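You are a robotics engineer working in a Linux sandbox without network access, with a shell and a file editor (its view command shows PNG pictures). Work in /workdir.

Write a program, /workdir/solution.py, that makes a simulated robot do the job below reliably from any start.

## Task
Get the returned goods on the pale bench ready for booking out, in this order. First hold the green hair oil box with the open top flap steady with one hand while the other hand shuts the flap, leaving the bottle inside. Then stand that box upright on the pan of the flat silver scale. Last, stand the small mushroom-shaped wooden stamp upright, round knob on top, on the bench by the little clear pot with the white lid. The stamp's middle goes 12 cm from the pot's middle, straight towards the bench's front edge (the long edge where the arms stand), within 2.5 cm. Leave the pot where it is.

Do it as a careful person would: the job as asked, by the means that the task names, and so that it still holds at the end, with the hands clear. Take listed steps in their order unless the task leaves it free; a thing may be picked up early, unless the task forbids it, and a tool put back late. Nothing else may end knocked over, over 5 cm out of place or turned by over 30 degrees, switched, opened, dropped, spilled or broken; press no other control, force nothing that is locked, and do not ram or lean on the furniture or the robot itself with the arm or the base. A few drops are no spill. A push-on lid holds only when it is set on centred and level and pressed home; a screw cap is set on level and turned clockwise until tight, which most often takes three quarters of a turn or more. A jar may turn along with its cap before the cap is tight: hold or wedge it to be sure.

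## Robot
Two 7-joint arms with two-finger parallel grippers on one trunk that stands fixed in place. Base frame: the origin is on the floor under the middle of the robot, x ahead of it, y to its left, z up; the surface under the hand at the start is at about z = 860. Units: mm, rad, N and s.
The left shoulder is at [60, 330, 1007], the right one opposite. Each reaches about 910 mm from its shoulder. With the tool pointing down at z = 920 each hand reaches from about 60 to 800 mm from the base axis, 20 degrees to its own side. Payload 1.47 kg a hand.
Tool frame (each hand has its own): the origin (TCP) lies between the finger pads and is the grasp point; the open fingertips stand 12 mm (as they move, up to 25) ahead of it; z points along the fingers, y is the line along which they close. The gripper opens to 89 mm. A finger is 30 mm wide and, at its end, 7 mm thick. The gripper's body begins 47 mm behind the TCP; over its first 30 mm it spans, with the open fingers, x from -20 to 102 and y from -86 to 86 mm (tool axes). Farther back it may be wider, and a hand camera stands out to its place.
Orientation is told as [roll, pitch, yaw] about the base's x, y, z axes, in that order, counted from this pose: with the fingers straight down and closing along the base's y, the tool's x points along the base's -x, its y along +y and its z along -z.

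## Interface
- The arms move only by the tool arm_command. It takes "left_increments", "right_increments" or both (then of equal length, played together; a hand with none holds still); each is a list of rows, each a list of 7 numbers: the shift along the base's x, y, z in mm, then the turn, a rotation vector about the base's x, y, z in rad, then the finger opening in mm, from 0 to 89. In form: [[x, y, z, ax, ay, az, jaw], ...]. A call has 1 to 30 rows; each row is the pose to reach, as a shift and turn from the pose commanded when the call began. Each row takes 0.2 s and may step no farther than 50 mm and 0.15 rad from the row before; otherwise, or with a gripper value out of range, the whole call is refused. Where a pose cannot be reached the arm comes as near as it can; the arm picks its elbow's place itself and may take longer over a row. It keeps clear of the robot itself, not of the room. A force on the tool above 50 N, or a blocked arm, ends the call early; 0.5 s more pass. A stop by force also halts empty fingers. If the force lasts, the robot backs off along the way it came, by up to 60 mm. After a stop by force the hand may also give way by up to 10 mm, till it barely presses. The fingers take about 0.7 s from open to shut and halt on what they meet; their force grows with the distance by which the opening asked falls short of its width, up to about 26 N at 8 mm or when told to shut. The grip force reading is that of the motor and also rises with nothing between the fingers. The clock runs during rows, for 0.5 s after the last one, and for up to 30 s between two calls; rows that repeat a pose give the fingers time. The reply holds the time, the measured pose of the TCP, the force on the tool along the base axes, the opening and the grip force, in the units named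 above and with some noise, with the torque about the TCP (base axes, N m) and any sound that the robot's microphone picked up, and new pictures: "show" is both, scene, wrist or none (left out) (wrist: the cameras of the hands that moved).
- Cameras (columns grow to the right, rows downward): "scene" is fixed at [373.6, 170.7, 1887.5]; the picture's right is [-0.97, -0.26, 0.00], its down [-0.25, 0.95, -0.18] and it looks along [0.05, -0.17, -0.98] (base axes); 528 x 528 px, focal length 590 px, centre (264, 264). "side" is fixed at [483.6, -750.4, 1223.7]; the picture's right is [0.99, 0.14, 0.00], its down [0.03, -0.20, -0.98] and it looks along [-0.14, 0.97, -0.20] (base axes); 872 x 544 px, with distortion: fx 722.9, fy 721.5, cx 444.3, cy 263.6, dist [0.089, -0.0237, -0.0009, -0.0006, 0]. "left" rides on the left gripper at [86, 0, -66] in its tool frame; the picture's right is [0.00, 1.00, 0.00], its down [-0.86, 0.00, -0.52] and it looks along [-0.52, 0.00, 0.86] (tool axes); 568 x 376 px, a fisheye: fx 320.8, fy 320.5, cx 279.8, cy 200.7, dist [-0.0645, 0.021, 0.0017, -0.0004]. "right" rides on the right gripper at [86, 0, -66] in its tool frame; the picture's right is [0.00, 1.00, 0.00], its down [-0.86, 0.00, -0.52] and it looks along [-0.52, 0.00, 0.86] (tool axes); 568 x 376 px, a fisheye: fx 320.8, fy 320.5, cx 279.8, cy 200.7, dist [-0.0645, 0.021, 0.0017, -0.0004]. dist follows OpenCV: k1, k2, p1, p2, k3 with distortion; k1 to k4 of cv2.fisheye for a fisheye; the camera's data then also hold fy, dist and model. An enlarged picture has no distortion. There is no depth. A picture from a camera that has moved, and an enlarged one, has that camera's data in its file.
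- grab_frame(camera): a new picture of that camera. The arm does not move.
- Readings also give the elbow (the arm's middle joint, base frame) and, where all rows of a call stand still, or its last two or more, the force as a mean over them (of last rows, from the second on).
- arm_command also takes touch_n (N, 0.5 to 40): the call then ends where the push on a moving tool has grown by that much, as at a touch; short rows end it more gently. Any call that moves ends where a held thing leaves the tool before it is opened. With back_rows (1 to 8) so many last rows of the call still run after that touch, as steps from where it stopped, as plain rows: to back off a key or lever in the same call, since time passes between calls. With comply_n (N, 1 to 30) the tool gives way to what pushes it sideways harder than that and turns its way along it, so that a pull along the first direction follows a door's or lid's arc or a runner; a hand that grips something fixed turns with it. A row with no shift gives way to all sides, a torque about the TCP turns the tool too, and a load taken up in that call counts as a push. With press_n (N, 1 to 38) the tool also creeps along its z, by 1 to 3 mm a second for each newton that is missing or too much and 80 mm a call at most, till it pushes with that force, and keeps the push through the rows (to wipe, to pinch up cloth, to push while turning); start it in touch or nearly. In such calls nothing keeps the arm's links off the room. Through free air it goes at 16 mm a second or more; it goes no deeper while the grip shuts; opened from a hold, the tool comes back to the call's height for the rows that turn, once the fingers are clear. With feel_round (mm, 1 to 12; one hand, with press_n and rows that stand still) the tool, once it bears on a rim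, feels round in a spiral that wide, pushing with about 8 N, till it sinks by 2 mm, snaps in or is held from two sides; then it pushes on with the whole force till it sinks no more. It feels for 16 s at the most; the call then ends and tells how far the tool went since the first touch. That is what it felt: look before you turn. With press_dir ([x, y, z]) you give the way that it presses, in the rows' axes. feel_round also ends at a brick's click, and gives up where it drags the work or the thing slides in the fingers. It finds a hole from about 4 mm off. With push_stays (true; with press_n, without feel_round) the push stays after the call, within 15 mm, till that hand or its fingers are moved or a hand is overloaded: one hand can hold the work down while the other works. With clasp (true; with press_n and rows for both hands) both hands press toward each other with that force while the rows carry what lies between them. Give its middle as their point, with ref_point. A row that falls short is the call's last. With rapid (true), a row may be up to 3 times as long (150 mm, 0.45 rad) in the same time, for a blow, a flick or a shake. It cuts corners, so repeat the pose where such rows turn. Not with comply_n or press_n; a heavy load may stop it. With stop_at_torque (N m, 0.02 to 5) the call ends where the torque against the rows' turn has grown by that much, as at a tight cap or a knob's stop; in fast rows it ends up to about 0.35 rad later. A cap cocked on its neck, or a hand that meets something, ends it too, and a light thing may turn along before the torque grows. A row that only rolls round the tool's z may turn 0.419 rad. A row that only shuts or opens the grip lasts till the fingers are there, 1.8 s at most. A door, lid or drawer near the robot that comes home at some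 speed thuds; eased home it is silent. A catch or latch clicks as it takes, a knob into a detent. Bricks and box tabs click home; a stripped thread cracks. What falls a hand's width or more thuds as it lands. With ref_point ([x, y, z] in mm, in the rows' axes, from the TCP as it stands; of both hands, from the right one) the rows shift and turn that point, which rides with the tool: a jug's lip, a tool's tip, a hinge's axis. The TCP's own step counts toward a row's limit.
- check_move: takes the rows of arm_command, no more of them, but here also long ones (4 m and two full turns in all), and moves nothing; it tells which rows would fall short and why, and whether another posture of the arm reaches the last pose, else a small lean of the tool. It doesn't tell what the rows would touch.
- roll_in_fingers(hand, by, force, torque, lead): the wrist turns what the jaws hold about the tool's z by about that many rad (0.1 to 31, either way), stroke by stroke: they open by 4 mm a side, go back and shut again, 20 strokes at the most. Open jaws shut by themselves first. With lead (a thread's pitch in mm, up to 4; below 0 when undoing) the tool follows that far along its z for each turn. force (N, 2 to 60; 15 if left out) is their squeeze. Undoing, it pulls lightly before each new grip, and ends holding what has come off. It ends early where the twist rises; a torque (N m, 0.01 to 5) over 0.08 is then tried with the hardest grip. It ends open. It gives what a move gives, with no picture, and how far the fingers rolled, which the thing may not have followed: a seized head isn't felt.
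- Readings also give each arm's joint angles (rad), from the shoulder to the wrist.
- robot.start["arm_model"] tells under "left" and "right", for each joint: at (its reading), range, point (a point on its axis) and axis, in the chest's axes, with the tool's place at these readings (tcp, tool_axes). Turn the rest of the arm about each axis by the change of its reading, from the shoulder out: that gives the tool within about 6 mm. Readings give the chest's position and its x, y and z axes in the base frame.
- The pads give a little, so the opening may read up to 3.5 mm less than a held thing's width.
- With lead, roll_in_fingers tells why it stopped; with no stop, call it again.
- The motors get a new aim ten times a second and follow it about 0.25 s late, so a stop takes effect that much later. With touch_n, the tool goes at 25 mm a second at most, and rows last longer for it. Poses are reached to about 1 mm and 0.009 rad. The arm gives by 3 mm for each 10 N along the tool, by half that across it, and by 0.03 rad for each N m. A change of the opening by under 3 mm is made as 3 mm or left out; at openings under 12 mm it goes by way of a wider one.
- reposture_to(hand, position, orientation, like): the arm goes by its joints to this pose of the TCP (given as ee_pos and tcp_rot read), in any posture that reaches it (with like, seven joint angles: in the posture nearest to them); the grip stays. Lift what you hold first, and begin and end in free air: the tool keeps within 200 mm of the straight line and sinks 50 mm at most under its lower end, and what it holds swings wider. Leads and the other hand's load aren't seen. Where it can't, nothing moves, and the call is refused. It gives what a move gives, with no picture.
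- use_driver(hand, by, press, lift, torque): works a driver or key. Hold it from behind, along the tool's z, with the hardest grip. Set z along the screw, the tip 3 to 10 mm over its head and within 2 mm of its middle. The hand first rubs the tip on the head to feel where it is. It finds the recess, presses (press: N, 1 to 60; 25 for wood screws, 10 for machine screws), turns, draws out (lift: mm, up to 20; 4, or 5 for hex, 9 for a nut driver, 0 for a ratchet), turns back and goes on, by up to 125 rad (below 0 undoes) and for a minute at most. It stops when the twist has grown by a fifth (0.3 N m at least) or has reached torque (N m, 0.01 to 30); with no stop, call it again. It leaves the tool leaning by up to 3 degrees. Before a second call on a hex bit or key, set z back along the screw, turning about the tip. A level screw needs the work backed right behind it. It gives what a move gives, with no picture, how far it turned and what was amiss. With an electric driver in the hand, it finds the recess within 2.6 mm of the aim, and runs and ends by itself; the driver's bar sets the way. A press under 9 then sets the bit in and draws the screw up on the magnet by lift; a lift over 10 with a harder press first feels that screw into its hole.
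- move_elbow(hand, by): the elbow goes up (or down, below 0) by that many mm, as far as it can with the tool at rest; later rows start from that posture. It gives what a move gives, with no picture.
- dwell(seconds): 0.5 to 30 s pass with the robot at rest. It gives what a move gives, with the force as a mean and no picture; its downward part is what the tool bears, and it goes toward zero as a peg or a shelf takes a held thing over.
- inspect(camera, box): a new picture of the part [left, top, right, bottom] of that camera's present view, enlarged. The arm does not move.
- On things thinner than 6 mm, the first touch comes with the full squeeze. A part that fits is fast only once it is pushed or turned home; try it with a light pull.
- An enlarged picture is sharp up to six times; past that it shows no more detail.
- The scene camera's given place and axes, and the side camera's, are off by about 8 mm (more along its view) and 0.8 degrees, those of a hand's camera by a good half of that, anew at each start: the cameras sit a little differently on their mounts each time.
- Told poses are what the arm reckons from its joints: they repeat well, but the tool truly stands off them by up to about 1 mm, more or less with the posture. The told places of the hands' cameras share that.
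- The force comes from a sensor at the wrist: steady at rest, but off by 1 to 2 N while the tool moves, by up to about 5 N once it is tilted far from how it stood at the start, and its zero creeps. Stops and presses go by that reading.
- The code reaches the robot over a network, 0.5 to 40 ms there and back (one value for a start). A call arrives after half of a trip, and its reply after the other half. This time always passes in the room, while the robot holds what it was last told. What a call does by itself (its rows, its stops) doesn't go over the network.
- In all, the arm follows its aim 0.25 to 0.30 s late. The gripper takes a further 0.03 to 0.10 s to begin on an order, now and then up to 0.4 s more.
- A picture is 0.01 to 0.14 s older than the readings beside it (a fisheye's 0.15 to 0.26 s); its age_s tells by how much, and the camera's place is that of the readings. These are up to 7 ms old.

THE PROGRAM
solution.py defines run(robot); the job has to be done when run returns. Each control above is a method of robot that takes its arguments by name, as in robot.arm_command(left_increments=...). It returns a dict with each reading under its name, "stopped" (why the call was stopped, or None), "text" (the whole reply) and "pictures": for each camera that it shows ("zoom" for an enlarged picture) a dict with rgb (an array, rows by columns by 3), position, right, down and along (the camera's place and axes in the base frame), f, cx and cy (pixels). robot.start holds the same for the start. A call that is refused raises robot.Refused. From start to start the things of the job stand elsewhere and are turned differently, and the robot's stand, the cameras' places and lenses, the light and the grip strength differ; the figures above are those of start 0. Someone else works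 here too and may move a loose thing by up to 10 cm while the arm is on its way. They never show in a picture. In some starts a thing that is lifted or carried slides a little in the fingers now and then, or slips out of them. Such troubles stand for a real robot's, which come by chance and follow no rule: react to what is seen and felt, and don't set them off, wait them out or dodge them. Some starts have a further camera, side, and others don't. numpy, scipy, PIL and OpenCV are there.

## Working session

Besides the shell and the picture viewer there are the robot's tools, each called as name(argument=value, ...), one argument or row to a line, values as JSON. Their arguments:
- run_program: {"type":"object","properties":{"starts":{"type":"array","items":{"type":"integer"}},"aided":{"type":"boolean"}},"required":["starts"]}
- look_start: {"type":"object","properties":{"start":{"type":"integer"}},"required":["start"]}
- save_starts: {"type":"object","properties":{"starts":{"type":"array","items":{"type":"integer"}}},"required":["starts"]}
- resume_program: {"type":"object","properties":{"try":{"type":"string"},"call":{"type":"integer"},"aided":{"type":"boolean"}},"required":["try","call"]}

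Start 0 reads:
clock: 0.0
left_ee_pos: [324.4, 218.9, 1255.7]
left_tcp_rot: [-0.002, 0.0, -0.002]
left_force: [0.0, 0.0, 0.0]
left_ft_torque: [0.0, 0.0, 0.0]
left_width: 88.8
left_grasp_force: 0.1
left_joint angles: [1.325, -0.543, -0.497, 1.576, -0.279, 2.037, -2.381]
left_elbow: [57.1, 444.0, 1282.0]
right_ee_pos: [301.3, -108.8, 1283.0]
right_tcp_rot: [0.0, -0.002, 0.0]
right_force: [0.0, 0.0, 0.0]
right_ft_torque: [0.0, 0.0, 0.0]
right_width: 88.8
right_grasp_force: 0.0
right_joint angles: [0.716, -0.237, 0.019, 1.333, 0.003, 2.046, -2.405]
right_elbow: [46.1, -341.0, 1303.9]
chest position: [-0.0, -0.1, 1007.0]
chest axes: [[1.0, -0.0002, 0.0], [0.0002, 1.0, 0.0], [0.0, 0.0, 1.0]]
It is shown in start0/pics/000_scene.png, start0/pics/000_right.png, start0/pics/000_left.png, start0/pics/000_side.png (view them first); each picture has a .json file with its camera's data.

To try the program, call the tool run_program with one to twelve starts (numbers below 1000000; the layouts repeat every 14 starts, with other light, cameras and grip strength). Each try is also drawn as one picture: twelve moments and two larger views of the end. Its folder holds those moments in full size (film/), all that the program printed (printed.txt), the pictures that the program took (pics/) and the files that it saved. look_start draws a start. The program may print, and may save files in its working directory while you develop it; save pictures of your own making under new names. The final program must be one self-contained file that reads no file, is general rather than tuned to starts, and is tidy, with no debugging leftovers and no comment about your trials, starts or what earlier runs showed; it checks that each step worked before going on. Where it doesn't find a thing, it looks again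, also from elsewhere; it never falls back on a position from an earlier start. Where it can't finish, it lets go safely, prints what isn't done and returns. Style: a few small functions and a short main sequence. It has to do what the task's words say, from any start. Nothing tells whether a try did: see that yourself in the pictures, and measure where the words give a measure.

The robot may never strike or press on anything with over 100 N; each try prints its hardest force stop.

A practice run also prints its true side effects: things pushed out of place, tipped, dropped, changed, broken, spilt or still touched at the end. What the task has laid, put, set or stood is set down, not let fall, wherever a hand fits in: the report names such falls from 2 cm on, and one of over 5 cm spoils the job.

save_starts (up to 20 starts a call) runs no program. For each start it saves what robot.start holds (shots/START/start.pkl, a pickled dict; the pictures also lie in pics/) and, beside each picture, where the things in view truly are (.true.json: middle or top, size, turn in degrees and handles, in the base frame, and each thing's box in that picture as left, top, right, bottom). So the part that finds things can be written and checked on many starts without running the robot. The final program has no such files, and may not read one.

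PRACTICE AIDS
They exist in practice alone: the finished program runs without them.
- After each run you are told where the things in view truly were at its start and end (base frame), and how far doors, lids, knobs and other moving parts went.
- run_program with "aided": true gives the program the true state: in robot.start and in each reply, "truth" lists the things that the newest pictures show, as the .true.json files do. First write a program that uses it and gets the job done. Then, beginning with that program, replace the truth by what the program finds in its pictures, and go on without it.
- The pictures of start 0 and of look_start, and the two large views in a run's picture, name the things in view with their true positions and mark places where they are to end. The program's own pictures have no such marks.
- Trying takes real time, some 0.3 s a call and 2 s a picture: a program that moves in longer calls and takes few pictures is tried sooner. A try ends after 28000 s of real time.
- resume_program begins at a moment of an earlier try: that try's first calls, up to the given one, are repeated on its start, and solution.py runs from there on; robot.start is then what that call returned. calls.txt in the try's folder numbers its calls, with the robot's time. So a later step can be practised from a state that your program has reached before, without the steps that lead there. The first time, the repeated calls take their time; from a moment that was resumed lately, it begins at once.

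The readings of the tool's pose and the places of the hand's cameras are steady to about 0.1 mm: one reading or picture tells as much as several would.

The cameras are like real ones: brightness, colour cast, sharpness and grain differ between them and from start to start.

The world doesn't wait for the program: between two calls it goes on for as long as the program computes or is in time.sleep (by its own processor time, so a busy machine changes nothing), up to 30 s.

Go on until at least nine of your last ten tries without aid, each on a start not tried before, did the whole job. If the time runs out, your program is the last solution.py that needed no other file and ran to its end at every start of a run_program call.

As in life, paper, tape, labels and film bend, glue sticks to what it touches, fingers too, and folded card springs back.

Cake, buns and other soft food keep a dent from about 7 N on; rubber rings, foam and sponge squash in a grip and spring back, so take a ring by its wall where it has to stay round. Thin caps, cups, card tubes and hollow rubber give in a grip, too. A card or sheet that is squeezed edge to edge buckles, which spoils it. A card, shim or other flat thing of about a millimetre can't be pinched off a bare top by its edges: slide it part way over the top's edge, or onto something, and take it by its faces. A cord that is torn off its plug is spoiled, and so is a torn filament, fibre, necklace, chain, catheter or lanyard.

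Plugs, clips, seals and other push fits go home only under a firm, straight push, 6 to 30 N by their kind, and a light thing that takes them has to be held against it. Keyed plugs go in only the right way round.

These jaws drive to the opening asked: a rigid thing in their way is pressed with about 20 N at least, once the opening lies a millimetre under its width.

```bash
cd /workdir; ls -laR . | head -50; cat start0/pics/*.json; nproc; free -g; python3 -c "import numpy, scipy, cv2, PIL; print(numpy.__version__, scipy.__version__, cv2.__version__, PIL.__version__)"; python3 --version; pip list 2>/dev/null
```

```text
.:
total 16
drwxr-xr-x  4 agent agent 4096 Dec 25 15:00 .
drwxr-xr-x 22 root  root  4096 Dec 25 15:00 ..
drwxr-xr-x  2 agent agent 4096 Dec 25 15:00 pics
drwxr-xr-x  3 agent agent 4096 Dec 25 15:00 start0

./pics:
total 8
drwxr-xr-x 2 agent agent 4096 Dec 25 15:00 .
drwxr-xr-x 4 agent agent 4096 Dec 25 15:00 ..

./start0:
total 12
drwxr-xr-x 3 agent agent 4096 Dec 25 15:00 .
drwxr-xr-x 4 agent agent 4096 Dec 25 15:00 ..
drwxr-xr-x 2 agent agent 4096 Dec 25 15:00 pics

./start0/pics:
total 1384
drwxr-xr-x 2 agent agent   4096 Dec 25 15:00 .
drwxr-xr-x 3 agent agent   4096 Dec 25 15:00 ..
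-rw-r--r-- 1 agent agent    271 Jan  1  1970 000_left.json
-rw-r--r-- 1 agent agent 235226 Jan  1  1970 000_left.png
-rw-r--r-- 1 agent agent    270 Jan  1  1970 000_right.json
-rw-r--r-- 1 agent agent 282034 Jan  1  1970 000_right.png
-rw-r--r-- 1 agent agent    196 Jan  1  1970 000_scene.json
-rw-r--r-- 1 agent agent 397089 Jan  1  1970 000_scene.png
-rw-r--r-- 1 agent agent    275 Jan  1  1970 000_side.json
-rw-r--r-- 1 agent agent 473550 Jan  1  1970 000_side.png
{"position": [238.3, 219.2, 1321.7], "right": [0.0013, 1.0, -0.0001], "down": [0.8558, -0.0011, 0.5174], "along": [0.5174, -0.0008, -0.8558], "f": 320.8, "cx": 279.8, "cy": 200.7, "fy": 320.5, "dist": [-0.0645, 0.021, 0.0017, -0.0004], "model": "fisheye", "age_s": 0.224}{"position": [215.2, -108.9, 1349.3], "right": [0.0012, 1.0, 0.0009], "down": [0.8555, -0.0015, 0.5178], "along": [0.5178, 0.0002, -0.8555], "f": 320.8, "cx": 279.8, "cy": 200.7, "fy": 320.5, "dist": [-0.0645, 0.021, 0.0017, -0.0004], "model": "fisheye", "age_s": 0.229}{"position": [373.6, 170.7, 1887.5], "right": [-0.9663, -0.2573, 0.0], "down": [-0.2531, 0.9508, -0.1784], "along": [0.0459, -0.1724, -0.984], "f": 590.0, "cx": 264.0, "cy": 264.0, "age_s": 0.014}{"position": [483.6, -750.4, 1223.7], "right": [0.9899, 0.1416, 0.0], "down": [0.0279, -0.1951, -0.9804], "along": [-0.1388, 0.9705, -0.1971], "f": 722.9, "cx": 444.3, "cy": 263.6, "fy": 721.5, "dist": [0.089, -0.0237, -0.0009, -0.0006, 0], "model": "radial", "age_s": 0.036}2
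               total        used        free      shared  buff/cache   available
Mem:               3           0           3           0           0           3
Swap:              0           0           0
2.3.5 1.16.1 4.12.0 12.3.0
Python 3.13.15
```

View /workdir/start0/pics/000_scene.png

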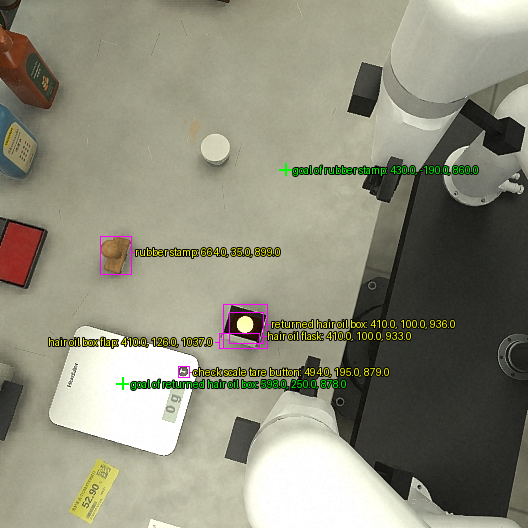

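View /workdir/start0/pics/000_side.png

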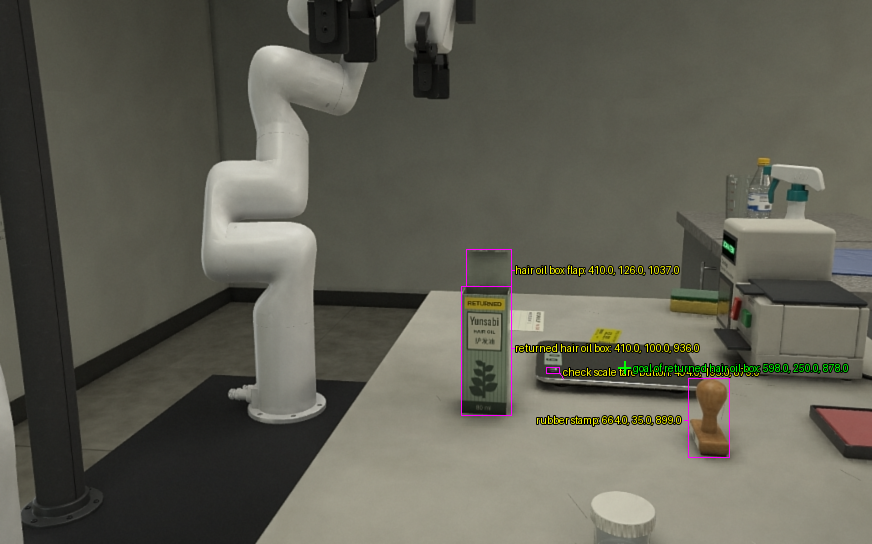

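View /workdir/start0/pics/000_left.png

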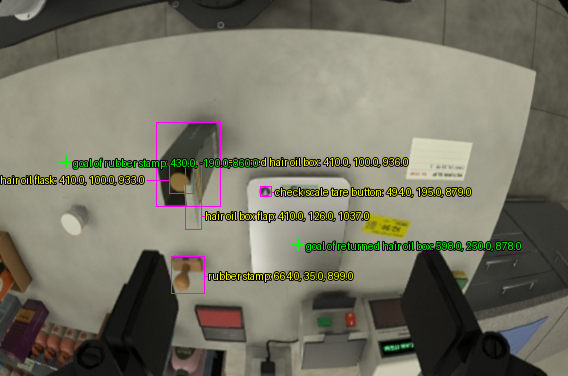

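View /workdir/start0/pics/000_right.png

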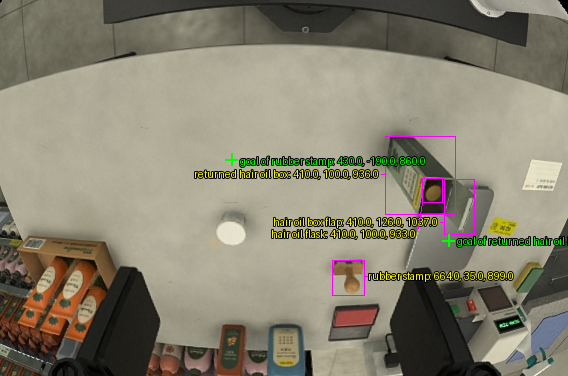

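save_starts(
  starts=[0,1,2,3,4,5,6,7,8,9,10,11,12,13,14,15,16,17,18,19],
)

```text
shots/0: start.pkl, pics/000_scene.true.json, pics/000_right.true.json, pics/000_left.true.json, pics/000_side.true.json
shots/1: start.pkl, pics/000_scene.true.json, pics/000_right.true.json, pics/000_left.true.json, pics/000_side.true.json
shots/2: start.pkl, pics/000_scene.true.json, pics/000_right.true.json, pics/000_left.true.json, pics/000_side.true.json
shots/3: start.pkl, pics/000_scene.true.json, pics/000_right.true.json, pics/000_left.true.json, pics/000_side.true.json
shots/4: start.pkl, pics/000_scene.true.json, pics/000_right.true.json, pics/000_left.true.json, pics/000_side.true.json
shots/5: start.pkl, pics/000_scene.true.json, pics/000_right.true.json, pics/000_left.true.json, pics/000_side.true.json
shots/6: start.pkl, pics/000_scene.true.json, pics/000_right.true.json, pics/000_left.true.json, pics/000_side.true.json
shots/7: start.pkl, pics/000_scene.true.json, pics/000_right.true.json, pics/000_left.true.json, pics/000_side.true.json
shots/8: start.pkl, pics/000_scene.true.json, pics/000_right.true.json, pics/000_left.true.json, pics/000_side.true.json
shots/9: start.pkl, pics/000_scene.true.json, pics/000_right.true.json, pics/000_left.true.json, pics/000_side.true.json
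shots/10: start.pkl, pics/000_scene.true.json, pics/000_right.true.json, pics/000_left.true.json, pics/000_side.true.json
shots/11: start.pkl, pics/000_scene.true.json, pics/000_right.true.json, pics/000_left.true.json, pics/000_side.true.json
shots/12: start.pkl, pics/000_scene.true.json, pics/000_right.true.json, pics/000_left.true.json, pics/000_side.true.json
shots/13: start.pkl, pics/000_scene.true.json, pics/000_right.true.json, pics/000_left.true.json, pics/000_side.true.json
shots/14: start.pkl, pics/000_scene.true.json, pics/000_right.true.json, pics/000_left.true.json, pics/000_side.true.json
shots/15: start.pkl, pics/000_scene.true.json, pics/000_right.true.json, pics/000_left.true.json, pics/000_side.true.json
shots/16: start.pkl, pics/000_scene.true.json, pics/000_right.true.json, pics/000_left.true.json, pics/000_side.true.json
shots/17: start.pkl, pics/000_scene.true.json, pics/000_right.true.json, pics/000_left.true.json, pics/000_side.true.json
shots/18: start.pkl, pics/000_scene.true.json, pics/000_right.true.json, pics/000_left.true.json, pics/000_side.true.json
shots/19: start.pkl, pics/000_scene.true.json, pics/000_right.true.json, pics/000_left.true.json, pics/000_side.true.json
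```

```bash
cd /workdir; ls -R shots/0 shots/1; cat shots/0/pics/000_scene.true.json; echo; python3 -c "
import pickle
s=pickle.load(open('shots/0/start.pkl','rb'))
for k,v in s.items():
    if k=='pictures':
        for c,p in v.items():
            print(c,{a:(b.shape if hasattr(b,'shape') and a=='rgb' else b) for a,b in p.items()})
    else: print(k,repr(v))
"
```

```text
shots/0:
pics
start.pkl

shots/0/pics:
000_left.json
000_left.png
000_left.true.json
000_right.json
000_right.png
000_right.true.json
000_scene.json
000_scene.png
000_scene.true.json
000_side.json
000_side.png
000_side.true.json

shots/1:
pics
start.pkl

shots/1/pics:
000_left.json
000_left.png
000_left.true.json
000_right.json
000_right.png
000_right.true.json
000_scene.json
000_scene.png
000_scene.true.json
000_side.json
000_side.png
000_side.true.json
{"time_s": 0.0, "things": [{"name": "returned hair oil box", "centre": [410.0, 100.0, 936.0], "size": [56.0, 45.0, 152.0], "yaw": 0.0, "tilt": 0, "foot_top_z": [860.0, 1012.0], "box": [223, 304, 267, 348]}, {"name": "hair oil box flap", "centre": [410.0, 126.0, 1037.0], "handles": [[410.0, 130.0, 1055.0]], "moves": "turns", "axis": [-1.0, 0.0, 0.0], "pivot": [410.0, 122.0, 1013.0], "now": 100.0, "shut_open": [0.0, 160.0], "box": [219, 333, 259, 348]}, {"name": "check scale pan", "top": [598.0, 250.0, 878.0], "size": [146.0, 140.0], "yaw": -90.0}, {"name": "rubber stamp", "centre": [664.0, 35.0, 899.0], "size": [62.0, 32.0, 78.0], "yaw": -90.0, "tilt": 0, "foot_top_z": [860.0, 938.0], "handles": [[664.0, 35.0, 921.0]], "box": [100, 236, 131, 274]}, {"name": "bench front strip", "top": [370.0, -50.0, 860.0], "size": [1460.0, 240.0], "yaw": -90.0}, {"name": "hair oil flask", "centre": [410.0, 100.0, 933.0], "size": [49.0, 38.0, 141.0], "yaw": 0.0, "tilt":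 0, "foot_top_z": [863.0, 1004.0], "box": [229, 312, 263, 343]}, {"name": "check scale tare button", "centre": [494.0, 195.0, 879.0], "handles": [[494.0, 195.0, 881.0]], "moves": "slides", "axis": [0.0, 0.0, -1.0], "now": -0.0, "shut_open": [0.0, 2.0], "box": [178, 366, 189, 377]}]}
stopped None
text 'clock: 0.0\nleft_ee_pos: [324.4, 218.9, 1255.7]\nleft_tcp_rot: [-0.002, 0.0, -0.002]\nleft_force: [0.0, 0.0, 0.0]\nleft_ft_torque: [0.0, 0.0, 0.0]\nleft_width: 88.8\nleft_grasp_force: 0.1\nleft_joint angles: [1.325, -0.543, -0.497, 1.576, -0.279, 2.037, -2.381]\nleft_elbow: [57.1, 444.0, 1282.0]\nright_ee_pos: [301.3, -108.8, 1283.0]\nright_tcp_rot: [0.0, -0.002, 0.0]\nright_force: [0.0, 0.0, 0.0]\nright_ft_torque: [0.0, 0.0, 0.0]\nright_width: 88.8\nright_grasp_force: 0.0\nright_joint angles: [0.716, -0.237, 0.019, 1.333, 0.003, 2.046, -2.405]\nright_elbow: [46.1, -341.0, 1303.9]\nchest position: [-0.0, -0.1, 1007.0]\nchest axes: [[1.0, -0.0002, 0.0], [0.0002, 1.0, 0.0], [0.0, 0.0, 1.0]]'
clock 0.0
left_ee_pos [324.4, 218.9, 1255.7]
left_tcp_rot [-0.002, 0.0, -0.002]
left_force [0.0, 0.0, 0.0]
left_ft_torque [0.0, 0.0, 0.0]
left_width 88.8
left_grasp_force 0.1
left_joint angles [1.325, -0.543, -0.497, 1.576, -0.279, 2.037, -2.381]
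left_elbow [57.1, 444.0, 1282.0]
right_ee_pos [301.3, -108.8, 1283.0]
right_tcp_rot [0.0, -0.002, 0.0]
right_force [0.0, 0.0, 0.0]
right_ft_torque [0.0, 0.0, 0.0]
right_width 88.8
right_grasp_force 0.0
right_joint angles [0.716, -0.237, 0.019, 1.333, 0.003, 2.046, -2.405]
right_elbow [46.1, -341.0, 1303.9]
chest position [-0.0, -0.1, 1007.0]
chest axes [[1.0, -0.0002, 0.0], [0.0002, 1.0, 0.0], [0.0, 0.0, 1.0]]
scene {'position': array([ 373.6,  170.7, 1887.5]), 'right': array([-0.9663, -0.2573,  0.    ]), 'down': array([-0.2531,  0.9508, -0.1784]), 'along': array([ 0.0459, -0.1724, -0.984 ]), 'f': 590.0, 'cx': 264.0, 'cy': 264.0, 'age_s': 0.014, 'rgb': (528, 528, 3)}
right {'position': array([ 215.2, -108.9, 1349.3]), 'right': array([1.2e-03, 1.0e+00, 9.0e-04]), 'down': array([ 0.8555, -0.0015,  0.5178]), 'along': array([ 5.178e-01,  2.000e-04, -8.555e-01]), 'f': 320.8, 'cx': 279.8, 'cy': 200.7, 'fy': 320.5, 'dist': array([-0.0645,  0.021 ,  0.0017, -0.0004]), 'model': 'fisheye', 'age_s': 0.229, 'rgb': (376, 568, 3)}
left {'position': array([ 238.3,  219.2, 1321.7]), 'right': array([ 1.3e-03,  1.0e+00, -1.0e-04]), 'down': array([ 0.8558, -0.0011,  0.5174]), 'along': array([ 5.174e-01, -8.000e-04, -8.558e-01]), 'f': 320.8, 'cx': 279.8, 'cy': 200.7, 'fy': 320.5, 'dist': array([-0.0645,  0.021 ,  0.0017, -0.0004]), 'model': 'fisheye', 'age_s': 0.224, 'rgb': (376, 568, 3)}
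side {'position': array([ 483.6, -750.4, 1223.7]), 'right': array([0.9899, 0.1416, 0.    ]), 'down': array([ 0.0279, -0.1951, -0.9804]), 'along': array([-0.1388,  0.9705, -0.1971]), 'f': 722.9, 'cx': 444.3, 'cy': 263.6, 'fy': 721.5, 'dist': array([ 0.089 , -0.0237, -0.0009, -0.0006,  0.    ]), 'model': 'radial', 'age_s': 0.036, 'rgb': (544, 872, 3)}
arm_model {'left': {'at': [1.32523, -0.54192, -0.49742, 1.57516, -0.27873, 2.03593, -2.38063], 'range': [[-3.05433, 3.05433], [-2.02458, 2.05949], [-3.05433, 3.05433], [-0.05236, 3.15905], [-3.05433, 3.05433], [-1.65806, 3.10669], [-3.05433, 3.05433]], 'point': [[60.0, 330.0, 0.0], [60.0, 330.0, 0.0], [23.3, 476.6, 251.0], [57.2, 444.3, 274.8], [269.1, 271.7, 495.3], [269.1, 271.7, 495.3], [324.1, 219.2, 398.4]], 'axis': [[0.0, 0.0, -1.0], [0.97, 0.2431, 0.0], [0.1254, -0.5003, -0.8567], [0.7531, 0.6101, -0.2461], [-0.6464, 0.6166, -0.4495], [0.6903, 0.7235, -0.0003], [-0.0005, 0.0009, 1.0]], 'slides': [False, False, False, False, False, False, False], 'tcp': [324.2, 219.0, 248.6], 'tool_axes': [[-1.0, 0.0009, -0.0005], [0.0009, 1.0, -0.0009], [0.0005, -0.0009, -1.0]]}, 'right': {'at': [0.71489, -0.23771, 0.0199, 1.33326, 0.00436, 2.04553, -2.40489], 'range': [[-3.05433, 3.05433], [-2.02458, 2.05949], [-3.05433, 3.05433], [-0.05236, 3.15905], [-3.05433, 3.05433], [-1.65806, 3.10669], [-3.05433, 3.05433]], 'point': [[60.0, -330.0, 0.0], [60.0, -330.0, 0.0], [7.9, -375.2, 284.8], [45.7, -341.0, 297.1], [244.8, -159.9, 522.7], [244.8, -159.9, 522.7], [301.2, -108.9, 425.8]], 'axis': [[0.0, 0.0, 1.0], [-0.6555, 0.7552, 0.0], [-0.1779, -0.1544, 0.9719], [-0.67, 0.7423, -0.0047], [0.6586, 0.5974, 0.4575], [-0.6715, 0.741, -0.0009], [0.0009, -0.0004, -1.0]], 'slides': [False, False, False, False, False, False, False], 'tcp': [301.3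, -109.0, 276.0], 'tool_axes': [[-1.0, 0.0005, -0.0009], [0.0005, 1.0, -0.0004], [0.0009, -0.0004, -1.0]]}}
```

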